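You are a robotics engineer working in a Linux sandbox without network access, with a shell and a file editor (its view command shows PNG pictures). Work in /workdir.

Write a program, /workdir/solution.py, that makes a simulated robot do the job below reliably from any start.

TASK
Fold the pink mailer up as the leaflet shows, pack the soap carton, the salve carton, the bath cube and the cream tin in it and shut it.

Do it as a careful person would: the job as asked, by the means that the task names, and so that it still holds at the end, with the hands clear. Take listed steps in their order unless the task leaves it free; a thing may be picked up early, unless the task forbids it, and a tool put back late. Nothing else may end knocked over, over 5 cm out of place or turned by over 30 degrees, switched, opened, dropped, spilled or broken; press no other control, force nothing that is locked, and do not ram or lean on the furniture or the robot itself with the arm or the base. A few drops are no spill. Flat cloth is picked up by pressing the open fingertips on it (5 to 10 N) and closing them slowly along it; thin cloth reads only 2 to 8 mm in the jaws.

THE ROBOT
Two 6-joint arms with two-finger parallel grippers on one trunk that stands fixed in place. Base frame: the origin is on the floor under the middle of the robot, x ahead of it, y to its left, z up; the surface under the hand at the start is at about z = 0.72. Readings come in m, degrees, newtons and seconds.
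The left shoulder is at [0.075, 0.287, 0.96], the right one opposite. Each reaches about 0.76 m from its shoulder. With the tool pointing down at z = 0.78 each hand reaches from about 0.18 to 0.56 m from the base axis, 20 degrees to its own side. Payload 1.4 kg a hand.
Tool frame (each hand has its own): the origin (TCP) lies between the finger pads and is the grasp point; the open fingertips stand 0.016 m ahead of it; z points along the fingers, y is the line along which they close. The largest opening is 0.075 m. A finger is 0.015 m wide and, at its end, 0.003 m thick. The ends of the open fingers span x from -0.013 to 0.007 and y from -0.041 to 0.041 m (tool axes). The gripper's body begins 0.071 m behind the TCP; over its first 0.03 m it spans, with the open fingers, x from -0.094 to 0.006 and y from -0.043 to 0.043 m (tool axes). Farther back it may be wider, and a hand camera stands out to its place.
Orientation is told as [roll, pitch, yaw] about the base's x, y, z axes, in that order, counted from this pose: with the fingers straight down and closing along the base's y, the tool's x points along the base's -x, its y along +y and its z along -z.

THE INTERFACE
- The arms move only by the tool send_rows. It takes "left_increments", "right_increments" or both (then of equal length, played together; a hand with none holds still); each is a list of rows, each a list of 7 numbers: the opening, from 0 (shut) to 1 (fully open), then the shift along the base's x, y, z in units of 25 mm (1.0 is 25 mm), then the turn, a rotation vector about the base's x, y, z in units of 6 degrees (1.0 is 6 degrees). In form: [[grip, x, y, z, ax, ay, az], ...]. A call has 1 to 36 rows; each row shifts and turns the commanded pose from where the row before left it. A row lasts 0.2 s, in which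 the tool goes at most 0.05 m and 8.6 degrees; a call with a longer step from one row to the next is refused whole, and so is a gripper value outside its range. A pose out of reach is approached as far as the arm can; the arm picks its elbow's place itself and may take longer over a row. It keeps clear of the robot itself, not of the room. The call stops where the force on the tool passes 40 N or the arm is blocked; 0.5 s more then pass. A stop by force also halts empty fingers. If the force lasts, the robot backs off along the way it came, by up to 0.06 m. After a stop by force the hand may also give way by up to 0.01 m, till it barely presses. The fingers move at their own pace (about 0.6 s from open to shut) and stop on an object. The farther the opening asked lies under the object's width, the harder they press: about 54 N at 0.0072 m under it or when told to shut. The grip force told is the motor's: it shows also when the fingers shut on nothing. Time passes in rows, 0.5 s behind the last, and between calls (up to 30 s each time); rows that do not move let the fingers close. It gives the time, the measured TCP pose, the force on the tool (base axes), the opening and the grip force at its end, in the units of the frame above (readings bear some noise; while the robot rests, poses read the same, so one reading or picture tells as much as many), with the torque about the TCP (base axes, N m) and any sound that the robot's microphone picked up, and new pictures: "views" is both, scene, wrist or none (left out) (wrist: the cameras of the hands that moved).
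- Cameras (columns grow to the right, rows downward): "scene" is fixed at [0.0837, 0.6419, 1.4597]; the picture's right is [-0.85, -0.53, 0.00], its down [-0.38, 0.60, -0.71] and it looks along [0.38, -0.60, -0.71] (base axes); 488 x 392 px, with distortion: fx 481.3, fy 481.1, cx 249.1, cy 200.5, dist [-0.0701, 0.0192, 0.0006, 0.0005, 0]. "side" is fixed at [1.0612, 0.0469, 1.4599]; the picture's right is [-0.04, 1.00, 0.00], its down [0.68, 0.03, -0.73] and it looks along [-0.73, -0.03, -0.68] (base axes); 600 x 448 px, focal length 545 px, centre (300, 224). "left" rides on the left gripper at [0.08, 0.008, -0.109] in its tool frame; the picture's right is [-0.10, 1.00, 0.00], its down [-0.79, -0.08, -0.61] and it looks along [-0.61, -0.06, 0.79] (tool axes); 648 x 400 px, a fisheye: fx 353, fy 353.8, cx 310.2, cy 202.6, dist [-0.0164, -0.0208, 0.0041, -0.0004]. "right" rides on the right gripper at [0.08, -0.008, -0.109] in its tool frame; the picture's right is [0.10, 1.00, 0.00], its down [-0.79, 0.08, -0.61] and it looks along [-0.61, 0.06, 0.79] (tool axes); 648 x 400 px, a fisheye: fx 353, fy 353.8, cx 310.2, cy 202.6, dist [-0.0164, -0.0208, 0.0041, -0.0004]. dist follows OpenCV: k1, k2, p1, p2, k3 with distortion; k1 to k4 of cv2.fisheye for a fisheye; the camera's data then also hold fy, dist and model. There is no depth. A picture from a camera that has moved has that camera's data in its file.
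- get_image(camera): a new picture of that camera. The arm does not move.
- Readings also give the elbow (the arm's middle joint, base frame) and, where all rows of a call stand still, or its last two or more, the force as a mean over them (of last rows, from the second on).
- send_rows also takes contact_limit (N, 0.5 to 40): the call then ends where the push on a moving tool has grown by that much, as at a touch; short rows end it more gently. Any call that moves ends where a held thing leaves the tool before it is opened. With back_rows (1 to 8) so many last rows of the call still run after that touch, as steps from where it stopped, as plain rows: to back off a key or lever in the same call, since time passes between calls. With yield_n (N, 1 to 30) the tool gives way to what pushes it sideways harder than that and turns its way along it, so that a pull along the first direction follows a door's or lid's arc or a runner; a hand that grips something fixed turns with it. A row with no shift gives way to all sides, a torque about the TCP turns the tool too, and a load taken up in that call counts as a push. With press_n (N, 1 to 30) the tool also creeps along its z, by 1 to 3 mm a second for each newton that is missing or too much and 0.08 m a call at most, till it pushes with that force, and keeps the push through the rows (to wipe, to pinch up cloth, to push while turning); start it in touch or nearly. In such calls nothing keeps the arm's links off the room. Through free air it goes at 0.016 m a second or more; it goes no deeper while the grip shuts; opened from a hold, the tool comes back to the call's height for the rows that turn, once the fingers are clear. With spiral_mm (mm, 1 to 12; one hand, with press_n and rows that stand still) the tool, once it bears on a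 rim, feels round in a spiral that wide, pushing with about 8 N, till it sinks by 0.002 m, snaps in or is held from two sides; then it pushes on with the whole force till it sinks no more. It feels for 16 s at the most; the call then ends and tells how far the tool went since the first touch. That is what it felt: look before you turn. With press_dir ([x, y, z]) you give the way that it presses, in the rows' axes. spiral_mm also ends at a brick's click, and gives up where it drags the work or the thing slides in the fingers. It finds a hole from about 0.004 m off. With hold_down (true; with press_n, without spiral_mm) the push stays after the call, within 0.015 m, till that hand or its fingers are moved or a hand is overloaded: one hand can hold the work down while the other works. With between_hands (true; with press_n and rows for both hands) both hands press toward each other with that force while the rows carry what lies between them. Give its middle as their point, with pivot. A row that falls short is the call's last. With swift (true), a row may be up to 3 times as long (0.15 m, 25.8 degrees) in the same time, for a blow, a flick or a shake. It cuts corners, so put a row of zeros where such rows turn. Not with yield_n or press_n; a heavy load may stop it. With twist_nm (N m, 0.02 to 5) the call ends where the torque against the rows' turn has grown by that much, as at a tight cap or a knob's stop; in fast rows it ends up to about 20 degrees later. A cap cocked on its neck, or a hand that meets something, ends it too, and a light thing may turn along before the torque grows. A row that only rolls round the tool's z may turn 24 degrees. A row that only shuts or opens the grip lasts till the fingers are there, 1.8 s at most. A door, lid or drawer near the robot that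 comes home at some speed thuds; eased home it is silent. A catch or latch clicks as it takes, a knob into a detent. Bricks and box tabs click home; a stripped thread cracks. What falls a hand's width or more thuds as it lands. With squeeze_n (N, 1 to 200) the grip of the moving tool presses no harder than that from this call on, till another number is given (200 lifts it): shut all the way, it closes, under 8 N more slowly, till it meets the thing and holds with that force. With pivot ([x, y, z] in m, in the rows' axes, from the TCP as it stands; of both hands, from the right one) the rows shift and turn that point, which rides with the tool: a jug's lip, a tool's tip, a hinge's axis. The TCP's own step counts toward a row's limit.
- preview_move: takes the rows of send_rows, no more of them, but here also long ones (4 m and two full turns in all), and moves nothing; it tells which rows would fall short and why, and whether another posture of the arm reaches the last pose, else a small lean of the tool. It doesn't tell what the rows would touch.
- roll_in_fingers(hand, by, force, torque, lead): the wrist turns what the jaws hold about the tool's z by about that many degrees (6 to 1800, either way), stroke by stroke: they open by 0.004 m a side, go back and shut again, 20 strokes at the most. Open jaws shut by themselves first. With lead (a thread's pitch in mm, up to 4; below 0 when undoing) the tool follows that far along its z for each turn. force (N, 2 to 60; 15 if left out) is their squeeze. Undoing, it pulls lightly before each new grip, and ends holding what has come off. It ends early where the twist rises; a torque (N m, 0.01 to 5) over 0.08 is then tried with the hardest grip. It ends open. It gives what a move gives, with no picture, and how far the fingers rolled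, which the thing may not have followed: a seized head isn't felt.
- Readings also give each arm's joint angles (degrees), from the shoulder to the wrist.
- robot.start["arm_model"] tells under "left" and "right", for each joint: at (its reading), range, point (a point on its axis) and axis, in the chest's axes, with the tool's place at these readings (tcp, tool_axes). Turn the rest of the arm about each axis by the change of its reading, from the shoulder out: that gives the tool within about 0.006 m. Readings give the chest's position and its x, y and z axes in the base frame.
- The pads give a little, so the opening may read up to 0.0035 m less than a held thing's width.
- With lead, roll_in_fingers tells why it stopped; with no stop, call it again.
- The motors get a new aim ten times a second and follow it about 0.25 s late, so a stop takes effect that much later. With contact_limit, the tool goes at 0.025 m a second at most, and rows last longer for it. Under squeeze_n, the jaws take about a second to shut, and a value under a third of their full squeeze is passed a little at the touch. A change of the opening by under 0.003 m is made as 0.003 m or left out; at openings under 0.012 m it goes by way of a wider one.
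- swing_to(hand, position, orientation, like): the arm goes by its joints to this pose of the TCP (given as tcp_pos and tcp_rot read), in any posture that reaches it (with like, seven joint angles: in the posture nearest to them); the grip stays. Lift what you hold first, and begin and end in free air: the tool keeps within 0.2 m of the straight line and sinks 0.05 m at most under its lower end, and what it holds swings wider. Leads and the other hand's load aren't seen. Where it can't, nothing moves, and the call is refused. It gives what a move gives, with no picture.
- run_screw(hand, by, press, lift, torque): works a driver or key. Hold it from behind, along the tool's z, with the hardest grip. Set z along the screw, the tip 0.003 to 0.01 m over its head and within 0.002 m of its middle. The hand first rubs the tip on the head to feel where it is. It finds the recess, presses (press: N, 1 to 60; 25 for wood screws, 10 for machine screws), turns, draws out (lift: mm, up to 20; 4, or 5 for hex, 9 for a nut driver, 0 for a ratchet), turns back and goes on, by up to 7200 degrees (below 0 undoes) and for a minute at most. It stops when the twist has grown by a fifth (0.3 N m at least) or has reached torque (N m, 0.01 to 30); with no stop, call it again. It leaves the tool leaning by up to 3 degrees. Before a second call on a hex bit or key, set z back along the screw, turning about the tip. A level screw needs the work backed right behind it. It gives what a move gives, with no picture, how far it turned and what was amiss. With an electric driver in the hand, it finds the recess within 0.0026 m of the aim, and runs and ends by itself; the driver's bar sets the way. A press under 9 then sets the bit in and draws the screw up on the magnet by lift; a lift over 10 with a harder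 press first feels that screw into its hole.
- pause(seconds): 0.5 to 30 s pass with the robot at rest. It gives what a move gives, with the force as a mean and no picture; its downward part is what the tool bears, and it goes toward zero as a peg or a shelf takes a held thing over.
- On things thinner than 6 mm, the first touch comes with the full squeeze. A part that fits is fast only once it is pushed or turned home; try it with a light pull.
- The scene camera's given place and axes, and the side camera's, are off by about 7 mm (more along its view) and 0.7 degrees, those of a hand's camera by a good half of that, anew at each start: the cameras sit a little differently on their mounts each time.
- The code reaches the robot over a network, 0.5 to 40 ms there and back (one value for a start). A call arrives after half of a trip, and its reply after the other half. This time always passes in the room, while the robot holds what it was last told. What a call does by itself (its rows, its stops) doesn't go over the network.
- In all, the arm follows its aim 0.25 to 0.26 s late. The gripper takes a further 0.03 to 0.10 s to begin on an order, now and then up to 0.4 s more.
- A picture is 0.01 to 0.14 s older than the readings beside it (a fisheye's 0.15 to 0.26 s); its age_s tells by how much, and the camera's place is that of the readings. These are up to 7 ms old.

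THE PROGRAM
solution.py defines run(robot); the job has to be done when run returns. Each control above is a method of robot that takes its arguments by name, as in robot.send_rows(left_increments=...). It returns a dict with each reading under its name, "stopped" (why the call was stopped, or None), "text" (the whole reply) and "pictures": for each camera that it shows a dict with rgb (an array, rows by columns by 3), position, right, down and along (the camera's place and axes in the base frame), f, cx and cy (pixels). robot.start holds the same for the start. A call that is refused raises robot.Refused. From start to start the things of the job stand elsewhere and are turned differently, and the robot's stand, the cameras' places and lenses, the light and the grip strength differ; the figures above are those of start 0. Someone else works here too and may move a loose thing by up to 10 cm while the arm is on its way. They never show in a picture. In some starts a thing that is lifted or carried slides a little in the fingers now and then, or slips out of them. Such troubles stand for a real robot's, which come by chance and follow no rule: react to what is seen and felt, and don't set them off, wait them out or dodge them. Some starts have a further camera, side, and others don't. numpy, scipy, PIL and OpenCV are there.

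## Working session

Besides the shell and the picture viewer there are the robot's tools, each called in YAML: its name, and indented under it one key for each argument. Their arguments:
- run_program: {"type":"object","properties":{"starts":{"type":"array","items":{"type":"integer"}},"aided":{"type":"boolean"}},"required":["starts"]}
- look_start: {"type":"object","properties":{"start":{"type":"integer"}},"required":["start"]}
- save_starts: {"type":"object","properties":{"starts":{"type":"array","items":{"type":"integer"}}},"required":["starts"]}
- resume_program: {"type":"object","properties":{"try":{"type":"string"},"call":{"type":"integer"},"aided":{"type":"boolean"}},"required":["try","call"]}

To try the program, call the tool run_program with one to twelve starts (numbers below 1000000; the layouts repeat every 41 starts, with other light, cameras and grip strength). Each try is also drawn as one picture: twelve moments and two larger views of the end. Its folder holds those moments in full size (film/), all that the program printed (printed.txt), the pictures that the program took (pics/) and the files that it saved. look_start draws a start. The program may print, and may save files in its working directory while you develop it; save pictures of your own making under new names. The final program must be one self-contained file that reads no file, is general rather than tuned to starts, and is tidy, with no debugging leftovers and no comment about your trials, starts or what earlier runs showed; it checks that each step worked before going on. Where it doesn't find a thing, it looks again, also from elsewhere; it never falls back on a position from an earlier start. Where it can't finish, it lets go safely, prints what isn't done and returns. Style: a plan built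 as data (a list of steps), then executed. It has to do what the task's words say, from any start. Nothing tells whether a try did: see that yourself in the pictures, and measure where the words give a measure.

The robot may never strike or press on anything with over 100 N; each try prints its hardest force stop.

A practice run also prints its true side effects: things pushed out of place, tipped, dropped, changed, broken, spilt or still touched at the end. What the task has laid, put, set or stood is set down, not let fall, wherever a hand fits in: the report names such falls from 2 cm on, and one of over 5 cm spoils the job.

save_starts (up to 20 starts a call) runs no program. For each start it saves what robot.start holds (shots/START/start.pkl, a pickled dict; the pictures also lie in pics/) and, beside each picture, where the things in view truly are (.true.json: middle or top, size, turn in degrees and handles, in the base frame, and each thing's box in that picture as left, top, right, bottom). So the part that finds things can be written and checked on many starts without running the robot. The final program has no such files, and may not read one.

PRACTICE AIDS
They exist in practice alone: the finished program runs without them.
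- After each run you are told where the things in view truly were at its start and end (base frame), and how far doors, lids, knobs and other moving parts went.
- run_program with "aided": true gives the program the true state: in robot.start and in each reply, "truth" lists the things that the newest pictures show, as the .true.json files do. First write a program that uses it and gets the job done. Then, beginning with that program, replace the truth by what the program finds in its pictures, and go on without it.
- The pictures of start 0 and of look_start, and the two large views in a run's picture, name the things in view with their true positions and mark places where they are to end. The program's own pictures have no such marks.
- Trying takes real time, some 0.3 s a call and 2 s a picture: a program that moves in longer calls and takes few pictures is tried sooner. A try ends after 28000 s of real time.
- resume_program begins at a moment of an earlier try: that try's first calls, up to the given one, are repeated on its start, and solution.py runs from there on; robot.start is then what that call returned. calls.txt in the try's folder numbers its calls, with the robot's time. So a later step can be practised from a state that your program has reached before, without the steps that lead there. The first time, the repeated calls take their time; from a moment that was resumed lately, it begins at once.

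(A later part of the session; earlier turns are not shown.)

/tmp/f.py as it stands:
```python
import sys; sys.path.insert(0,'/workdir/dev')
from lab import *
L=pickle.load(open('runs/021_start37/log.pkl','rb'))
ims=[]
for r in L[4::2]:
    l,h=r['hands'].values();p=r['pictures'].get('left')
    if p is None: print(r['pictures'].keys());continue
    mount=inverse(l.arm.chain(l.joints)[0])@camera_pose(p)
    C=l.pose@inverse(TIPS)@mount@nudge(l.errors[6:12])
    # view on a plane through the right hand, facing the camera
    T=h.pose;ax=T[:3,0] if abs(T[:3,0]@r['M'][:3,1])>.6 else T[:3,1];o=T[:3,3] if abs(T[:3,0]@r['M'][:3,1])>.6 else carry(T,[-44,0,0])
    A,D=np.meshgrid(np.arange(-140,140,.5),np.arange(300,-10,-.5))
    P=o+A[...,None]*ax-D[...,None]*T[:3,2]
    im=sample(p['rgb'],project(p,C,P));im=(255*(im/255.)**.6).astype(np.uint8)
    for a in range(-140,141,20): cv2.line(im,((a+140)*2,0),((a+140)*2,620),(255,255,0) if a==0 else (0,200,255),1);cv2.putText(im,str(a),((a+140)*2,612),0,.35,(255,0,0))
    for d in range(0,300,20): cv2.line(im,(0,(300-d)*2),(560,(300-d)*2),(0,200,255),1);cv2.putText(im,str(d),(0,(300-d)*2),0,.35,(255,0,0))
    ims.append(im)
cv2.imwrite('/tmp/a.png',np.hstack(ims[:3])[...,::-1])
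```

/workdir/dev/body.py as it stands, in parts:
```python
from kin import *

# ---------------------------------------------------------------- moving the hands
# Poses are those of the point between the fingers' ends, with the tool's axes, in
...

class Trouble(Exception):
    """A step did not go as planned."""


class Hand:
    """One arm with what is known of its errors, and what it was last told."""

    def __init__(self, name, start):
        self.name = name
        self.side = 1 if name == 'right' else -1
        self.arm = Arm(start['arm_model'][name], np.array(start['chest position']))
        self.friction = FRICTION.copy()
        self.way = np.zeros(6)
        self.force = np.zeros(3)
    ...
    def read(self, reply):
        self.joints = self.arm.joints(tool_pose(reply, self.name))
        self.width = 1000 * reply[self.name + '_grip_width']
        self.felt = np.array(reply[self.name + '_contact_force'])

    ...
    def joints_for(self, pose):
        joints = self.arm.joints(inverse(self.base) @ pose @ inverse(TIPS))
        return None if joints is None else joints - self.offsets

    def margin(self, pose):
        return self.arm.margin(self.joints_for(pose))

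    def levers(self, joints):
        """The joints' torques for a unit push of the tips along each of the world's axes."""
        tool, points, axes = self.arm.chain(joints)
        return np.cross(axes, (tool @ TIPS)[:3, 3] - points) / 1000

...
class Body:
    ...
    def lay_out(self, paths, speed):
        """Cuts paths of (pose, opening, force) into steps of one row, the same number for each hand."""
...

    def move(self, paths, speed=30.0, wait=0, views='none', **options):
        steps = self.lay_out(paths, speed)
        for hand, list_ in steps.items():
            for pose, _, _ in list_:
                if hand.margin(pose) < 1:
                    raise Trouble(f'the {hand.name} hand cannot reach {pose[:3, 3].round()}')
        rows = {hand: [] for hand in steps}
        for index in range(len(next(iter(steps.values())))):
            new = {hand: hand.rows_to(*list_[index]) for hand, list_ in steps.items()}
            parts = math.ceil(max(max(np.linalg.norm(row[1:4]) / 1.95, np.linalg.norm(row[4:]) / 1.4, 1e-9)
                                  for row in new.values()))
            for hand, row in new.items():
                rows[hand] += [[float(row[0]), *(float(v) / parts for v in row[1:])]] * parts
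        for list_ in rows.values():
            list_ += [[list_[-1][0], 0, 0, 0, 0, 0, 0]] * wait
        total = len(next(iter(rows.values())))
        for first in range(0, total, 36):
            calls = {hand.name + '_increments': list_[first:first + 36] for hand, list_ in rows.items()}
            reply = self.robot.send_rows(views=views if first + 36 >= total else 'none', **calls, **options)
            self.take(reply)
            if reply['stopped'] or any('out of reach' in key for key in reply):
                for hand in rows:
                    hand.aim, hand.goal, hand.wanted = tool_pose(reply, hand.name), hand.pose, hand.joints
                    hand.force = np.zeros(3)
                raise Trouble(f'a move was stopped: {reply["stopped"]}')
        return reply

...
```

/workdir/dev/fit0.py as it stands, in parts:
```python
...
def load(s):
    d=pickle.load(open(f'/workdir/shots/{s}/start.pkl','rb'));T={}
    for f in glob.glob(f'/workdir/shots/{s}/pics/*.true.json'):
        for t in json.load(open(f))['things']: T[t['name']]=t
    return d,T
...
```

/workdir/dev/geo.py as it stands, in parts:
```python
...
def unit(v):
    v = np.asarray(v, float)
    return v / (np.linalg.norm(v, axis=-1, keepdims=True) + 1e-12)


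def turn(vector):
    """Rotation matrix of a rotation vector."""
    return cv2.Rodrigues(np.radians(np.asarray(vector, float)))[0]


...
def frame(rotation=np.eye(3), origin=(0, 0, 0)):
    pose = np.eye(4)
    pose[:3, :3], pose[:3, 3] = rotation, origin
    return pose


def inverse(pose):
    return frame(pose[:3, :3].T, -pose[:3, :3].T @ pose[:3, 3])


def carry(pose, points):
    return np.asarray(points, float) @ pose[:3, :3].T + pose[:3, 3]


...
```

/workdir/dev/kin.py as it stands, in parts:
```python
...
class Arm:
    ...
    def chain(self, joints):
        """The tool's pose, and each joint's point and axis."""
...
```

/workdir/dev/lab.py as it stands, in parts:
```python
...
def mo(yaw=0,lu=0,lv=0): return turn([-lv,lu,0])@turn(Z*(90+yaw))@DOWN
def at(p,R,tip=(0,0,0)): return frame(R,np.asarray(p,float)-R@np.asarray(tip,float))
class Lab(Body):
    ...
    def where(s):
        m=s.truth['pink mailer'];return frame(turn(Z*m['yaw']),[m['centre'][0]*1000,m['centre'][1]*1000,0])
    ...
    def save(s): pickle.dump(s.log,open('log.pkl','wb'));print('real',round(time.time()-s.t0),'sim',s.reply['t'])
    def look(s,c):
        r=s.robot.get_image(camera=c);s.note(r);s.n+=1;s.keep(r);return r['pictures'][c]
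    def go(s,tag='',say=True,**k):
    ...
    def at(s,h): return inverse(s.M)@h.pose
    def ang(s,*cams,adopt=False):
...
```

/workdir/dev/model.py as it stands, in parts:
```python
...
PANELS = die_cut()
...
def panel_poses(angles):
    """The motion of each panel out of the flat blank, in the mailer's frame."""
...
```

run_program:
  starts: [37]
  aided: true

```text
start 37: the program ran to its end; ended at 20 s after 10 calls; force stops 0; side effects: none; picture: runs/021_start37/film.png
truly, at the start (base frame, m): pink mailer middle [0.366, -0.018, 0.721], turned -85.0 degrees; soap carton middle [0.311, 0.261, 0.73], turned -88.0 degrees; pink mailer inside top [0.37, -0.017, 0.723], turned -85.0 degrees; salve carton middle [0.319, -0.34, 0.73], turned -75.0 degrees; bath cube middle [0.396, 0.298, 0.731], turned -88.0 degrees; cream tin middle [0.391, -0.326, 0.729], turned -92.0 degrees; pink mailer left outer wall middle [0.354, 0.109, 0.721], turned to -0.0 degrees (shut 90.0, open 0.0); pink mailer left wall top middle [0.351, 0.141, 0.721], turned to 0.0 degrees (shut 90.0, open 0.0); pink mailer left front ear middle [0.274, 0.092, 0.721], turned to -0.0 degrees (shut 90.0, open 0.0); pink mailer right inner wall middle [0.384, -0.209, 0.721], turned to 0.0 degrees (shut 90.0, open 0.0); pink mailer right wall top middle [0.381, -0.177, 0.721], turned to 0.0 degrees (shut 90.0, open 0.0); pink mailer left inner wall middle [0.348, 0.173, 0.721], turned to 0.0 degrees (shut 90.0, open 0.0); pink mailer right front ear middle [0.296, -0.144, 0.721], turned to -0.0 degrees (shut 90.0, open 0.0); pink mailer right outer wall middle [0.378, -0.145, 0.721], turned to -0.0 degrees (shut 90.0, open 0.0); pink mailer left back ear middle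 [0.436, 0.108, 0.721], turned to 0.0 degrees (shut 90.0, open 0.0); pink mailer front wall middle [0.284, -0.026, 0.721], turned to 0.0 degrees (shut 90.0, open 0.0)
truly, at the end (base frame, m): pink mailer middle [0.366, -0.018, 0.721], turned -85.0 degrees; soap carton middle [0.311, 0.261, 0.73], turned -88.0 degrees; pink mailer inside top [0.37, -0.017, 0.723], turned -85.0 degrees; salve carton middle [0.319, -0.34, 0.73], turned -75.0 degrees; bath cube middle [0.396, 0.298, 0.731], turned -88.0 degrees; cream tin middle [0.391, -0.326, 0.729], turned -92.0 degrees; pink mailer right outer wall middle [0.378, -0.145, 0.721], turned to -0.0 degrees (shut 90.0, open 0.0); pink mailer right wall top middle [0.381, -0.177, 0.721], turned to 0.0 degrees (shut 90.0, open 0.0); pink mailer right inner wall middle [0.384, -0.209, 0.721], turned to 0.0 degrees (shut 90.0, open 0.0); pink mailer right back ear middle [0.459, -0.128, 0.721], turned to 0.0 degrees (shut 90.0, open 0.0); pink mailer right front ear middle [0.296, -0.144, 0.721], turned to -0.0 degrees (shut 90.0, open 0.0); pink mailer back wall middle [0.449, -0.01, 0.721], turned to -0.0 degrees (shut 90.0, open 0.0); pink mailer front wall middle [0.284, -0.026, 0.721], turned to 0.0 degrees (shut 90.0, open 0.0); pink mailer right lid wing middle [0.541, -0.11, 0.721], turned to 0.0 degrees (shut 90.0, open 0.0); pink mailer left outer wall middle [0.354, 0.109, 0.721], turned to -0.0 degrees (shut 90.0, open 0.0); pink mailer left wall top middle [0.351, 0.141, 0.721], turned to 0.0 degrees (shut 90.0, open 0.0)
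truly, parts that move: pink mailer left outer wall turns from 90 (shut) to 0 (open) degrees: -0 at the start, -0 to -0 on the way, -0 at the end; pink mailer left wall top turns from 90 (shut) to 0 (open) degrees: 0 at the start, 0 to 0 on the way, 0 at the end; pink mailer left front ear turns from 90 (shut) to 0 (open) degrees: -0 at the start, -0 to -0 on the way, -0 at the end; pink mailer right inner wall turns from 90 (shut) to 0 (open) degrees: 0 at the start, 0 to 0 on the way, 0 at the end; pink mailer right wall top turns from 90 (shut) to 0 (open) degrees: 0 at the start, 0 to 0 on the way, 0 at the end; pink mailer left inner wall turns from 90 (shut) to 0 (open) degrees: 0 at the start, 0 to 0 on the way, 0 at the end; pink mailer right front ear turns from 90 (shut) to 0 (open) degrees: -0 at the start, -0 to -0 on the way, -0 at the end; pink mailer right outer wall turns from 90 (shut) to 0 (open) degrees: -0 at the start, -0 to -0 on the way, -0 at the end
1  l [-200.2    0.5  199.9] off [-0.2  0.5 -0.1] F [ 0.4 -0.1  0.5] w 75.0 r [199.1  -1.7 197.7] off [-0.9 -1.7 -2.3] F [-0.  -2.8  0.1] w 75.0
2  l [-131.    17.7  186.4] off [-1.  -2.3 -3.6] F [ 1.1 -2.4  0. ] w 75.0
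3  r [129.4  -1.1  59.1] off [-0.6 -1.1 -0.9] F [0.1 0.9 1.2] w 75.0
5  r [129.6   0.   60. ] off [-0.4  0.   0. ] F [-1.3  2.7 -1.2] w 75.0
7  r [130.3  -1.5  58. ] off [ 0.3 -1.5 -2. ] F [ 0.2 -0.2 -0.6] w 0.0
9  r [129.4   0.5  60.3] off [-0.6  0.5  0.3] F [-1.   3.7 -1. ] w 0.0
real 25 sim 20.3
```

```bash
cd /workdir; python3 /tmp/f.py
```

```text
(no output)
```

View /tmp/a.png

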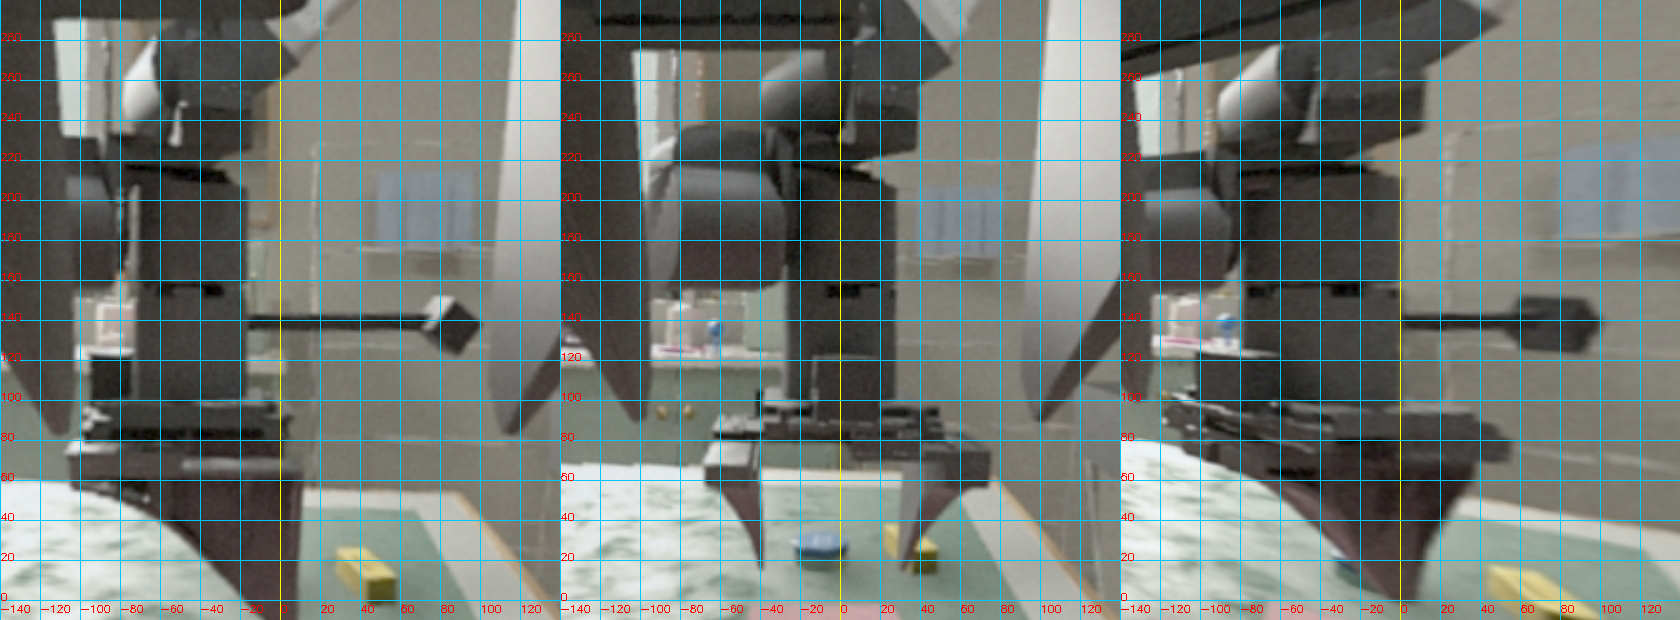

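```bash
cd /workdir; python3 - <<'E'
s=open('dev/body.py').read()
s=s.replace('''class Trouble(Exception):''','''FINGER = np.array([(0, -6, 6, 2.5), (15, -19, 7, 5), (35, -37, 8, 10), (50, -53, 9, 17), (63, -84, 10, 28)], float)


class Trouble(Exception):''')
s=s.replace('''class Hand:
''','''def block(*spans, step=14.0):
    """Points on the faces of a box."""
    axes = [np.linspace(a, b, math.ceil((b - a) / step) + 1) for a, b in spans]
    grid = np.stack(np.meshgrid(*axes), -1).reshape(-1, 3)
    return grid[np.any([(grid[:, i] == a) | (grid[:, i] == b) for i, (a, b) in enumerate(spans)], 0)]


def finger_points(opening):
    points = []
    for depth in (0, 7, 15, 25, 35, 43, 50, 57, 63):
        low, high, thick = (np.interp(depth, FINGER[:, 0], FINGER[:, i]) for i in (1, 2, 3))
        for x in np.linspace(low, high, 3 + depth // 15):
            points += [(x, s * (opening / 2 + y), -depth) for s in (1, -1) for y in (0, thick)]
    return np.array(points)


@functools.lru_cache(maxsize=None)
def hand_shape(opening, side):
    """Balls (x, y, z, radius) that stand for the gripper, in the frame of its tips."""
    wide = max(30 + opening / 2, 66 - opening / 2)
    points = np.concatenate([finger_points(opening), block((-94, 10), (-wide, wide), (-88, -68), step=20),
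                             block((-94, 6), (-43, 43), (-102, -88), step=20)])
    balls = [(-44, 0, -depth, 31) for depth in (120, 140, 160, 185)] + [(-80, 0, -112, 18), (86, -8 * side, -138, 19)]
    balls += [(x, -8 * side, -138, 7) for x in range(-10, 70, 10)]
    return np.concatenate([np.c_[points, np.zeros(len(points))], balls])


def gap(first, second):
    return (cdist(first[:, :3], second[:, :3]) - first[:, 3:] - second[:, 3]).min()


class Hand:
''',1)
s=s.replace('''    def levers(self''','''    def shape(self, pose, opening):
        """Balls that stand for the hand and its arm, in the world."""
        hand = hand_shape(2 * round(float(opening) / 2), self.side)
        tool, points, axes = self.arm.chain(self.joints_for(pose) + self.offsets)
        _, shoulder, elbow, wrist, yoke, _ = carry(self.base, points)
        centre = carry(self.base @ tool, self.arm.centre)
        links = [np.c_[np.linspace(shoulder, elbow, 8), np.full(8, 36)], np.c_[np.linspace(elbow, wrist, 9), np.full(9, 36)],
                 [(*wrist, 45), (*(centre + 65 * unit(yoke - centre)), 37), (*(wrist + centre) / 2, 36)]]
        return np.concatenate([np.c_[carry(pose, hand[:, :3]), hand[:, 3]], *links])

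    def levers(self''')
s=s.replace('''    def move(self, paths, speed=30.0, wait=0, views='none', **options):
        steps = self.lay_out(paths, speed)
        for hand, list_ in steps.items():
            for pose, _, _ in list_:
                if hand.margin(pose) < 1:
                    raise Trouble(f'the {hand.name} hand cannot reach {pose[:3, 3].round()}')
''','''    def check(self, steps):
        """Raises where a hand would not reach, or the arms would meet."""
        for hand, list_ in steps.items():
            for pose, _, _ in list_:
                if hand.margin(pose) < 1:
                    raise Trouble(f'the {hand.name} hand cannot reach {pose[:3, 3].round()}')
        shapes = {hand: hand.shape(hand.goal, hand.opening) for hand in self.hands.values()}
        least = min(8.0, gap(*shapes.values()) - 1)
        for index in range(len(next(iter(steps.values())))):
            shapes.update({hand: hand.shape(*list_[index][:2]) for hand, list_ in steps.items()})
            if gap(*shapes.values()) < least:
                raise Trouble('the arms would meet')

    def move(self, paths, speed=30.0, wait=0, views='none', **options):
        steps = self.lay_out(paths, speed)
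        self.check(steps)
''')
s=s.replace('from kin import *','from kin import *\nimport functools\nfrom scipy.spatial.distance import cdist')
open('dev/body.py','w').write(s)
E
cat > dev/off.py <<'E'
# offline design helpers
from lab import *
_d=pickle.load(open('/workdir/shots/37/start.pkl','rb'))
L,R=Hand('left',_d),Hand('right',_d)
def std(x=380,y=0,yaw=-90): return frame(turn(Z*yaw),[x,y,0])
def panel_gaps(balls,ang,skip=()):
    """balls in the mailer frame -> least distance to each panel"""
    P=panel_poses(ang);o={}
    for n,(_,_,_,ol) in PANELS.items():
        if n in skip: continue
        q=carry(inverse(P[n]),balls[:,:3]);a=np.array(ol,float);b=np.roll(a,-1,0);e=b-a
        t=np.clip(((q[:,None,:2]-a)*e).sum(-1)/((e*e).sum(-1)+1e-9),0,1);d=np.linalg.norm(q[:,None,:2]-a-t[...,None]*e,axis=-1).min(1)
        ins=(((a[:,1]>q[:,1:2])!=(b[:,1]>q[:,1:2]))&(q[:,:1]<a[:,0]+(q[:,1:2]-a[:,1])*e[:,0]/(e[:,1]+1e-12))).sum(1)%2==1
        o[n]=(np.hypot(np.where(ins,0,d),q[:,2]-1.5)-1.5-balls[:,3]).min()
    return o
def report(M,ang,near=12,**hs):
    sh={};out=[]
    for n,(T,w) in hs.items():
        h={'left':L,'right':R}[n];m=h.margin(M@T)
        if m<-50: out.append(f'{n[0]} unreachable');continue
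        s=h.shape(M@T,w);sh[n]=s;b=np.c_[carry(inverse(M),s[:,:3]),s[:,3]]
        k=len(hand_shape(0,1));body=s[:k]
        bar=np.linalg.norm(np.maximum(np.maximum(np.array([-200,-450,120])-body[:,:3],body[:,:3]-[110,450,180]),0),axis=1)-body[:,3]
        out.append(f"{n[0]} m{m:.0f} z{(s[:,2]-s[:,3])[40:].min():.0f} bar{bar.min():.0f} "+' '.join(f'{p}:{g:.0f}' for p,g in panel_gaps(b,ang).items() if g<near))
    if len(sh)==2: out.append(f'hands {gap(*sh.values()):.0f}')
    return ' | '.join(out)
E
cd dev; python3 - <<'E'
from off import *
M=std(366,-18,-85)
for u,lu,v in ((55,-30,5),(55,-30,20),(70,-35,10),(70,-40,10)):
  for w in (30,60):
    print(u,lu,v,w,report(M,{},left=(at([-65,v,3],mo(-90,lu)),75),right=(at([u,-114,0],mo(90,0,-7),(0,w/2,0)),w)))
print(report(M,{},left=(at([-65,20,3],mo(-90,-30)),40),right=(at([55,-114,0],mo(90,0,-28),(0,0,0)),0)))
E
```

```text
55 -30 5 30 l m57 z21 bar188 bottom:-0 back:7 | r m51 z24 bar24 front:1 | hands 4
55 -30 5 60 l m57 z21 bar188 bottom:-0 back:7 | r m53 z24 bar24 bottom:4 front:1 | hands 3
55 -30 20 30 l m60 z21 bar203 bottom:-0 back:-0 | r m51 z24 bar24 front:1 | hands 14
55 -30 20 60 l m60 z21 bar203 bottom:-0 back:-0 | r m53 z24 bar24 bottom:4 front:1 | hands 6
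70 -35 10 30 l m54 z19 bar192 bottom:0 back:2 | r m48 z24 bar24 front:1 | hands 12
70 -35 10 60 l m54 z19 bar192 bottom:0 back:2 | r m50 z24 bar24 bottom:4 front:1 | hands 6
70 -40 10 30 l m51 z17 bar192 bottom:0 back:2 | r m48 z24 bar24 front:1 | hands 18
70 -40 10 60 l m51 z17 bar192 bottom:0 back:2 | r m50 z24 bar24 bottom:4 front:1 | hands 14
l m60 z21 bar24 bottom:-0 back:10 | r m36 z19 bar26 front:-1 | hands 58
```

```bash
cd /workdir; sed -i 's/k=len(hand_shape(0,1));body=s\[:k\]/body=np.r_[s[:-20],s[-7:]]/' dev/off.py; cat > solution.py <<'E'
import sys; sys.path.insert(0,'/workdir/dev')
from lab import *
def run(robot):
    B=Lab(robot);L,R=B.left,B.right
    O=mo(90,0,-7);w=50;tip=(0,w/2,0)
    HO=mo(-90,-40)
    B.go(right=[(at([130,-116,200],O,tip),w)],left=[(at([-90,15,150],HO),75)])
    B.go('hold',left=[at([-70,15,20],HO),at([-70,15,3],HO),(None,None,[0,0,-22])],speed=15)
    def trial(name,O,w,tip,N,speed=10,u=72,down=4):
        f=lambda:carry(B.at(R),tip)[1:].round(1).tolist()
        B.go(right=[(None,None,[0,0,0]),(at([u,-118,15],O,tip),w),at([u,-114,6],O,tip),(at([u,-114,0],O,tip),None,[0,0,-down])],say=False,speed=12);print(name,N,f(),end=' ')
        B.go(right=[(at([u,-111,0],O,tip),None,[0,N+3,-down]),(None,None,[0,N+3,-2])],say=False);print(f(),end=' ')
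        B.go(right=[(None,None,[0,N,-2])],say=False);print(f(),end=' | ')
        for z in (2,4,6,8,10,12,14):
            B.go(right=[(at([u,-111,z],O,tip),None,[0,N,0])],say=False);print(f(),end=' ')
            if f()[0]>-104: break
        else: B.ang()
        print()
    for lean in (7,12,4):
        for N in (3,6):
            trial(f'pad{lean}',mo(90,0,-lean),50,(0,25,0),N)
    B.ang()
    B.save()
E
```

```text
(no output)
```

run_program:
  starts: [37]
  aided: true

```text
start 37: the program ran to its end; ended at 41 s after 31 calls; force stops 0; side effects: parcel is still touched; parcel front is still touched; parcel back is still touched; picture: runs/022_start37/film.png
truly, at the start (base frame, m): pink mailer middle [0.366, -0.018, 0.721], turned -85.0 degrees; soap carton middle [0.311, 0.261, 0.73], turned -88.0 degrees; pink mailer inside top [0.37, -0.017, 0.723], turned -85.0 degrees; salve carton middle [0.319, -0.34, 0.73], turned -75.0 degrees; bath cube middle [0.396, 0.298, 0.731], turned -88.0 degrees; cream tin middle [0.391, -0.326, 0.729], turned -92.0 degrees; pink mailer left outer wall middle [0.354, 0.109, 0.721], turned to -0.0 degrees (shut 90.0, open 0.0); pink mailer left wall top middle [0.351, 0.141, 0.721], turned to 0.0 degrees (shut 90.0, open 0.0); pink mailer left front ear middle [0.274, 0.092, 0.721], turned to -0.0 degrees (shut 90.0, open 0.0); pink mailer right inner wall middle [0.384, -0.209, 0.721], turned to 0.0 degrees (shut 90.0, open 0.0); pink mailer right wall top middle [0.381, -0.177, 0.721], turned to 0.0 degrees (shut 90.0, open 0.0); pink mailer left inner wall middle [0.348, 0.173, 0.721], turned to 0.0 degrees (shut 90.0, open 0.0); pink mailer right front ear middle [0.296, -0.144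, 0.721], turned to -0.0 degrees (shut 90.0, open 0.0); pink mailer right outer wall middle [0.378, -0.145, 0.721], turned to -0.0 degrees (shut 90.0, open 0.0); pink mailer left back ear middle [0.436, 0.108, 0.721], turned to 0.0 degrees (shut 90.0, open 0.0); pink mailer front wall middle [0.284, -0.026, 0.721], turned to 0.0 degrees (shut 90.0, open 0.0)
truly, at the end (base frame, m): pink mailer middle [0.377, -0.017, 0.721], turned -81.0 degrees; soap carton middle [0.311, 0.261, 0.73], turned -88.0 degrees; pink mailer inside top [0.381, -0.016, 0.723], turned -81.0 degrees; salve carton middle [0.319, -0.34, 0.73], turned -75.0 degrees; bath cube middle [0.396, 0.298, 0.731], turned -88.0 degrees; cream tin middle [0.391, -0.326, 0.729], turned -92.0 degrees; pink mailer left outer wall middle [0.356, 0.109, 0.722], turned to 0.0 degrees (shut 90.0, open 0.0); pink mailer right front ear middle [0.315, -0.147, 0.722], turned to 0.0 degrees (shut 90.0, open 0.0); pink mailer front wall middle [0.295, -0.03, 0.722], turned to 1.6 degrees (shut 90.0, open 0.0); pink mailer left back ear middle [0.438, 0.113, 0.722], turned to 0.0 degrees (shut 90.0, open 0.0); pink mailer left wall top middle [0.351, 0.141, 0.722], turned to -0.0 degrees (shut 90.0, open 0.0); pink mailer left front ear middle [0.277, 0.087, 0.722], turned to 0.0 degrees (shut 90.0, open 0.0); pink mailer back wall middle [0.459, -0.003, 0.721], turned to -0.0 degrees (shut 90.0, open 0.0); pink mailer right outer wall middle [0.397, -0.143, 0.722], turned to 0.0 degrees (shut 90.0, open 0.0); pink mailer left inner wall middle [0.346, 0.172, 0.722], turned to -0.0 degrees (shut 90.0, open 0.0); pink mailer right wall top middle [0.402, -0.175, 0.722], turned to 0.0 degrees (shut 90.0, open 0.0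)
truly, parts that move: pink mailer left outer wall turns from 90 (shut) to 0 (open) degrees: -0 at the start, -0 to -0 on the way, 0 at the end; pink mailer left wall top turns from 90 (shut) to 0 (open) degrees: 0 at the start, 0 to 0 on the way, -0 at the end; pink mailer left front ear turns from 90 (shut) to 0 (open) degrees: -0 at the start, -0 to -0 on the way, 0 at the end; pink mailer right inner wall turns from 90 (shut) to 0 (open) degrees: 0 at the start, 0 to 0 on the way, 0 at the end; pink mailer right wall top turns from 90 (shut) to 0 (open) degrees: 0 at the start, 0 to 0 on the way, 0 at the end; pink mailer left inner wall turns from 90 (shut) to 0 (open) degrees: 0 at the start, 0 to 0 on the way, -0 at the end; pink mailer right front ear turns from 90 (shut) to 0 (open) degrees: -0 at the start, -0 to -0 on the way, 0 at the end; pink mailer right outer wall turns from 90 (shut) to 0 (open) degrees: -0 at the start, -0 to -0 on the way, 0 at the end
1  l [-91.2  13.4 146.6] off [-1.2 -1.6 -3.4] F [-1.2 -3.2 -1.1] w 75.0 r [129.3 -91.6 203.8] off [-0.7 -0.4  0.7] F [-0.8  2.7  1.2] w 51.0
2 hold l [-76.1   8.2  -1.1] off [-6.1 -6.8 -4.1] F [-0.6 -0.1 26.9] w 74.9
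pad7 3 [-119.6, 1.2] [-108.5, 1.3] [-109.5, 1.1] | [-109.2, 1.8] [-109.0, 4.2] [-109.1, 5.8] [-109.0, 7.3] [-94.7, 14.0] 
pad7 6 [-117.0, 1.1] [-102.1, 1.1] [-103.1, 1.3] | [-102.8, 2.0] 
pad12 3 [-117.9, 1.5] [-102.3, 1.9] [-103.1, 1.7] | [-102.7, 2.8] 
pad12 6 [-120.1, 1.3] [-99.5, 2.0] [-100.3, 1.6] | [-99.8, 2.9] 
pad4 3 [-119.4, 0.8] [-99.0, 1.3] [-100.3, 1.1] | [-100.2, 1.9] 
pad4 6 [-119.1, 0.8] [-94.4, 1.7] [-95.3, 1.0] | [-95.1, 2.3] 
    31 at [-0. 11.] 4 z0.721 t0 {'front': 1.6}
real 93 sim 40.9
```

```bash
cd /workdir; cat > solution.py <<'E'
import sys; sys.path.insert(0,'/workdir/dev')
from lab import *
def run(robot):
    B=Lab(robot);L,R=B.left,B.right
    O=mo(90,0,-7);w=40;tip=(0,w/2,0)
    HO=mo(-90,-40)
    B.go(right=[(at([130,-116,200],O,tip),w)],left=[(at([-90,15,150],HO),70)])
    B.go('hold',left=[at([-52,15,20],HO),at([-52,15,3],HO),(None,None,[0,0,-26])],speed=15)
    def wall():
        B.look('right');return B.truth['pink mailer front wall']['now']
    edge=[-110.5]
    def trial(name,O,w,tip,N,zs,u=72,down=3):
        f=lambda:carry(B.at(R),tip)[1:].round(1).tolist();e=edge[0]
        B.go(right=[(None,None,[0,0,0]),(at([u,e-6,18],O,tip),w),at([u,e-1,6],O,tip),(at([u,e-1,1],O,tip),None,[0,0,-down])],say=False,speed=12);print(name,N,f(),end=' ')
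        B.go(right=[(at([u,e,1],O,tip),None,[0,5,-down]),(None,None,[0,5,-1.5])],say=False);print(f(),end=' ')
        B.go(right=[(None,None,[0,N,-1.5])],say=False);print(f(),end=' | ');e=edge[0]=f()[0]
        for z in zs:
            B.go(right=[(at([u,e+58-math.sqrt(58**2-z*z),z+1],O,tip),None,[0,N,0])],say=False);print(f(),wall(),end=' ')
            if f()[0]>e+6: break
        print()
    trial('pad7',mo(90,0,-7),40,(0,20,0),3,(3,3,3,6,6,6,9,9))
    trial('pad7',mo(90,0,-7),40,(0,20,0),5,(3,3,3,6,6,6,9,9))
    trial('pad7',mo(90,0,-7),40,(0,20,0),4,(12,12,12))
    B.ang()
    B.save()
E
```

```text
(no output)
```

run_program:
  starts: [37]
  aided: true

```text
start 37: the program crashed; ended at 18 s after 11 calls; force stops 0; side effects: parcel is still touched; parcel front is still touched; picture: runs/023_start37/film.png
truly, at the start (base frame, m): pink mailer middle [0.366, -0.018, 0.721], turned -85.0 degrees; soap carton middle [0.311, 0.261, 0.73], turned -88.0 degrees; pink mailer inside top [0.37, -0.017, 0.723], turned -85.0 degrees; salve carton middle [0.319, -0.34, 0.73], turned -75.0 degrees; bath cube middle [0.396, 0.298, 0.731], turned -88.0 degrees; cream tin middle [0.391, -0.326, 0.729], turned -92.0 degrees; pink mailer left outer wall middle [0.354, 0.109, 0.721], turned to -0.0 degrees (shut 90.0, open 0.0); pink mailer left wall top middle [0.351, 0.141, 0.721], turned to 0.0 degrees (shut 90.0, open 0.0); pink mailer left front ear middle [0.274, 0.092, 0.721], turned to -0.0 degrees (shut 90.0, open 0.0); pink mailer right inner wall middle [0.384, -0.209, 0.721], turned to 0.0 degrees (shut 90.0, open 0.0); pink mailer right wall top middle [0.381, -0.177, 0.721], turned to 0.0 degrees (shut 90.0, open 0.0);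 pink mailer left inner wall middle [0.348, 0.173, 0.721], turned to 0.0 degrees (shut 90.0, open 0.0); pink mailer right front ear middle [0.296, -0.144, 0.721], turned to -0.0 degrees (shut 90.0, open 0.0); pink mailer right outer wall middle [0.378, -0.145, 0.721], turned to -0.0 degrees (shut 90.0, open 0.0); pink mailer left back ear middle [0.436, 0.108, 0.721], turned to 0.0 degrees (shut 90.0, open 0.0); pink mailer front wall middle [0.284, -0.026, 0.721], turned to 0.0 degrees (shut 90.0, open 0.0)
truly, at the end (base frame, m): pink mailer middle [0.367, -0.018, 0.721], turned -84.0 degrees; soap carton middle [0.311, 0.261, 0.73], turned -88.0 degrees; pink mailer inside top [0.371, -0.018, 0.723], turned -84.0 degrees; salve carton middle [0.319, -0.34, 0.73], turned -75.0 degrees; bath cube middle [0.396, 0.298, 0.731], turned -88.0 degrees; cream tin middle [0.391, -0.326, 0.729], turned -92.0 degrees; pink mailer right front ear middle [0.298, -0.144, 0.722], turned to 0.0 degrees (shut 90.0, open 0.0); pink mailer left outer wall middle [0.354, 0.109, 0.722], turned to 0.0 degrees (shut 90.0, open 0.0); pink mailer front wall middle [0.285, -0.026, 0.722], turned to 1.3 degrees (shut 90.0, open 0.0); pink mailer left back ear middle [0.437, 0.108, 0.722], turned to 0.0 degrees (shut 90.0, open 0.0); pink mailer back wall middle [0.45, -0.01, 0.722], turned to 0.0 degrees (shut 90.0, open 0.0); pink mailer left wall top middle [0.351, 0.141, 0.722], turned to -0.0 degrees (shut 90.0, open 0.0); pink mailer right outer wall middle [0.38, -0.145, 0.722], turned to 0.0 degrees (shut 90.0, open 0.0); pink mailer left front ear middle [0.274, 0.092, 0.722], turned to 0.0 degrees (shut 90.0, open 0.0); pink mailer left inner wall middle [0.348, 0.173, 0.722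], turned to -0.0 degrees (shut 90.0, open 0.0); pink mailer right wall top middle [0.383, -0.177, 0.722], turned to 0.0 degrees (shut 90.0, open 0.0)
truly, parts that move: pink mailer left outer wall turns from 90 (shut) to 0 (open) degrees: -0 at the start, -0 to -0 on the way, 0 at the end; pink mailer left wall top turns from 90 (shut) to 0 (open) degrees: 0 at the start, 0 to 0 on the way, -0 at the end; pink mailer left front ear turns from 90 (shut) to 0 (open) degrees: -0 at the start, -0 to -0 on the way, 0 at the end; pink mailer right inner wall turns from 90 (shut) to 0 (open) degrees: 0 at the start, 0 to 0 on the way, 0 at the end; pink mailer right wall top turns from 90 (shut) to 0 (open) degrees: 0 at the start, 0 to 0 on the way, 0 at the end; pink mailer left inner wall turns from 90 (shut) to 0 (open) degrees: 0 at the start, 0 to 0 on the way, -0 at the end; pink mailer right front ear turns from 90 (shut) to 0 (open) degrees: -0 at the start, -0 to -0 on the way, 0 at the end; pink mailer right outer wall turns from 90 (shut) to 0 (open) degrees: -0 at the start, -0 to -0 on the way, 0 at the end
1  l [-91.2  12.5 146.4] off [-1.2 -2.5 -3.6] F [-1.1 -3.5 -1. ] w 72.0 r [129.6 -95.8 203.7] off [-0.4  0.3  1.2] F [-1.4  4.1  1.6] w 40.0
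2 hold l [-60.4   7.5  -4. ] off [-8.4 -7.5 -7. ] F [-0.4 -0.6 29. ] w 69.6
pad7 3 [-115.7, 1.2] [-108.8, 1.5] [-109.6, 1.2] | [-109.1, 2.6] 1.2 [-109.1, 2.5] 1.2 [-109.1, 2.6] 1.3 TROUBLE the arms would meet
real 34 sim 17.9
Traceback (most recent call last):
  File "solution.py", line 21, in run
    trial('pad7',mo(90,0,-7),40,(0,20,0),3,(3,3,3,6,6,6,9,9))
    ~~~~~^^^^^^^^^^^^^^^^^^^^^^^^^^^^^^^^^^^^^^^^^^^^^^^^^^^^
  File "solution.py", line 18, in trial
    B.go(right=[(at([u,e+58-math.sqrt(58**2-z*z),z+1],O,tip),None,[0,N,0])],say=False);print(f(),wall(),end=' ')
    ~~~~^^^^^^^^^^^^^^^^^^^^^^^^^^^^^^^^^^^^^^^^^^^^^^^^^^^^^^^^^^^^^^^^^^^^^^^^^^^^^^
  File "/workdir/dev/lab.py", line 35, in go
    try: r=s.move(paths,**k)
           ~~~~~~^^^^^^^^^^^
  File "/workdir/dev/body.py", line 168, in move
    self.check(steps)
    ~~~~~~~~~~^^^^^^^
  File "/workdir/dev/body.py", line 164, in check
    raise Trouble('the arms would meet')
body.Trouble: the arms would meet
```

```bash
cd /workdir; python3 - <<'E'
s=open('solution.py').read()
s=s.replace("at([-52,15,20],HO),at([-52,15,3],HO)","at([-58,18,20],HO),at([-58,18,3],HO)").replace("u=72,","u=80,").replace("HO),70)","HO),60)")
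s=s[:s.index("    trial('pad7'")]+'''    zs=(4,6,8,10,12,14,17)
    trial('pad7',mo(90,0,-7),36,(0,18,0),3,zs)
    trial('pad7',mo(90,0,-7),36,(0,18,0),5,zs)
    trial('pad12',mo(90,0,-12),36,(0,18,0),5,zs)
    trial('pad7',mo(90,0,-7),36,(0,18,0),7,zs)
    B.ang()
    B.save()
'''
s=s.replace("print(f(),wall(),end=' ')","print(f(),wall(),(B.M[:3,:3].T@R.felt)[1:],end=' ')")
open('solution.py','w').write(s)
E
```

```text
(no output)
```

run_program:
  starts: [37]
  aided: true

```text
start 37: the program ran to its end; ended at 43 s after 57 calls; force stops 0; side effects: parcel is still touched; picture: runs/024_start37/film.png
truly, at the start (base frame, m): pink mailer middle [0.366, -0.018, 0.721], turned -85.0 degrees; soap carton middle [0.311, 0.261, 0.73], turned -88.0 degrees; pink mailer inside top [0.37, -0.017, 0.723], turned -85.0 degrees; salve carton middle [0.319, -0.34, 0.73], turned -75.0 degrees; bath cube middle [0.396, 0.298, 0.731], turned -88.0 degrees; cream tin middle [0.391, -0.326, 0.729], turned -92.0 degrees; pink mailer left outer wall middle [0.354, 0.109, 0.721], turned to -0.0 degrees (shut 90.0, open 0.0); pink mailer left wall top middle [0.351, 0.141, 0.721], turned to 0.0 degrees (shut 90.0, open 0.0); pink mailer left front ear middle [0.274, 0.092, 0.721], turned to -0.0 degrees (shut 90.0, open 0.0); pink mailer right inner wall middle [0.384, -0.209, 0.721], turned to 0.0 degrees (shut 90.0, open 0.0); pink mailer right wall top middle [0.381, -0.177, 0.721], turned to 0.0 degrees (shut 90.0, open 0.0); pink mailer left inner wall middle [0.348, 0.173, 0.721], turned to 0.0 degrees (shut 90.0, open 0.0); pink mailer right front ear middle [0.296, -0.144, 0.721], turned to -0.0 degrees (shut 90.0, open 0.0); pink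 mailer right outer wall middle [0.378, -0.145, 0.721], turned to -0.0 degrees (shut 90.0, open 0.0); pink mailer left back ear middle [0.436, 0.108, 0.721], turned to 0.0 degrees (shut 90.0, open 0.0); pink mailer front wall middle [0.284, -0.026, 0.721], turned to 0.0 degrees (shut 90.0, open 0.0)
truly, at the end (base frame, m): pink mailer middle [0.371, -0.018, 0.721], turned -82.0 degrees; soap carton middle [0.311, 0.261, 0.73], turned -88.0 degrees; pink mailer inside top [0.375, -0.017, 0.723], turned -82.0 degrees; salve carton middle [0.319, -0.34, 0.73], turned -75.0 degrees; bath cube middle [0.396, 0.298, 0.731], turned -88.0 degrees; cream tin middle [0.391, -0.326, 0.729], turned -92.0 degrees; pink mailer left outer wall middle [0.354, 0.108, 0.722], turned to 0.1 degrees (shut 90.0, open 0.0); pink mailer left back ear middle [0.436, 0.11, 0.722], turned to 0.0 degrees (shut 90.0, open 0.0); pink mailer right front ear middle [0.305, -0.146, 0.722], turned to 0.0 degrees (shut 90.0, open 0.0); pink mailer front wall middle [0.289, -0.029, 0.722], turned to 0.0 degrees (shut 90.0, open 0.0); pink mailer left wall top middle [0.35, 0.141, 0.722], turned to -0.0 degrees (shut 90.0, open 0.0); pink mailer back wall middle [0.453, -0.007, 0.722], turned to 0.0 degrees (shut 90.0, open 0.0); pink mailer right outer wall middle [0.388, -0.144, 0.722], turned to 0.0 degrees (shut 90.0, open 0.0); pink mailer left front ear middle [0.274, 0.089, 0.722], turned to 0.0 degrees (shut 90.0, open 0.0); pink mailer right wall top middle [0.392, -0.176, 0.722], turned to -0.0 degrees (shut 90.0, open 0.0); pink mailer left inner wall middle [0.345, 0.172, 0.722], turned to -0.0 degrees (shut 90.0, open 0.0)
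truly, parts that move: pink mailer left outer wall turns from 90 (shut) to 0 (open) degrees: -0 at the start, -0 to 0.1 on the way, 0.1 at the end; pink mailer left wall top turns from 90 (shut) to 0 (open) degrees: 0 at the start, 0 to 0 on the way, -0 at the end; pink mailer left front ear turns from 90 (shut) to 0 (open) degrees: -0 at the start, -0 to -0 on the way, 0 at the end; pink mailer right inner wall turns from 90 (shut) to 0 (open) degrees: 0 at the start, 0 to 0 on the way, 0 at the end; pink mailer right wall top turns from 90 (shut) to 0 (open) degrees: 0 at the start, 0 to 0 on the way, -0 at the end; pink mailer left inner wall turns from 90 (shut) to 0 (open) degrees: 0 at the start, 0 to 0 on the way, -0 at the end; pink mailer right front ear turns from 90 (shut) to 0 (open) degrees: -0 at the start, -0 to -0 on the way, 0 at the end; pink mailer right outer wall turns from 90 (shut) to 0 (open) degrees: -0 at the start, -0 to -0 on the way, 0 at the end
1  l [-91.   13.8 147.1] off [-1.  -1.2 -2.9] F [-0.7 -2.3 -0.7] w 60.1 r [129.4 -95.8 204.1] off [-0.6  0.3  1.6] F [-0.8  2.7  1.2] w 40.0
2 hold l [-65.4  11.   -3.8] off [-7.4 -7.  -6.8] F [ 0.3  1.  28.1] w 59.9
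pad7 3 [-115.5, 1.3] [-109.7, 1.3] [-110.3, 1.3] | [-110.0, 3.6] 2.2 [-3.8 -2.7] [-109.8, 5.8] 4.1 [-2.6 -3.2] [-94.7, 12.5] 0.8 [ 0.4 -1.9] 
pad7 5 [-115.5, 1.1] [-108.9, 1.2] [-108.9, 1.1] | [-108.5, 3.2] 2.4 [-4.6 -3.4] [-108.2, 5.5] 4.6 [-4.1 -3.1] [-107.6, 7.2] 6.2 [-4.1 -3.7] [-107.6, 8.5] 7.7 [-4.4 -3.4] [-107.0, 10.0] 9.3 [-3.9 -3.7] [-106.9, 11.5] 10.5 [-4.6 -5. ] [-77.9, 25.0] 0.0 [ 0.  -2.7] 
pad12 5 [-114.7, 1.5] [-106.8, 2.3] [-106.7, 2.3] | [-106.0, 4.6] 2.0 [-3.8 -3. ] [-106.1, 7.1] 4.4 [-3.9 -2.7] [-105.8, 8.0] 5.3 [-4.  -3.7] [-77.1, 20.8] 0.6 [ 0.8 -0.9] 
pad7 7 [-112.4, 1.1] [-105.9, 1.2] [-105.4, 1.2] | [-103.7, 3.6] 2.8 [-6.8 -3.6] [-103.4, 5.5] 4.5 [-6.4 -3.8] [-102.4, 7.6] 6.7 [-6.  -3.6] [-102.2, 8.7] 7.9 [-6.3 -4.8] [-102.2, 9.8] 8.9 [-5.7 -3.3] [-101.9, 11.5] 10.6 [-6.7 -4.7] [-57.0, 29.5] 0.0 [ 0.3 -0.4] 
    57 at [0.4 5. ] 3 z0.721 t0 {}
real 108 sim 43.0
```

```bash
cd /workdir; cat > solution.py <<'E'
import sys; sys.path.insert(0,'/workdir/dev')
from lab import *
def run(robot):
    B=Lab(robot);L,R=B.left,B.right
    B.go(right=[(at([200,-116,200],mo(0)),0)],left=[(at([-200,15,200],mo(0)),0)])
    def press(n,p,O,z):
        h=B.hands[n]
        B.go(**{n:[at([*p,60],O),at([*p,15],O)]},say=False);B.go(**{n:[at([*p,z],O)]},speed=5,say=False);print(n,p,end=' ')
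        for f in (3,7,14,24):
            B.go(**{n:[(None,None,[0,0,-f])]},say=False);print((B.at(h)[:3,3]-[*p,0]).round(1).tolist(),h.felt[2],end=' ')
        print()
        B.go(**{n:[(None,None,[0,0,0]),at([*p,60],O)]},say=False)
    press('right',(190,90),mo(0),1);press('right',(130,0),mo(0),4);press('right',(60,0),mo(0),4)
    B.go(right=[at([200,-116,200],mo(0))])
    press('left',(-60,0),mo(-90,-40),7);press('left',(-60,0),mo(-90,0),4);press('left',(-60,0),mo(0,-30),4);press('left',(-60,0),mo(0),4)
    B.ang(adopt=True)
    B.go(left=[at([-60,0,3],mo(0)),(None,None,[0,0,-5])],speed=10)
    B.go(left=[(at([-60,25,3],mo(0)),None,[0,3,-5])],speed=5);B.ang()
    B.go(left=[(at([-60,50,3],mo(0)),None,[0,3,-5])],speed=5);B.ang()
    B.go(left=[(at([-60,0,3],mo(0)),None,[0,-3,-5])],speed=5);B.ang()
    B.save()
E
```

```text
(no output)
```

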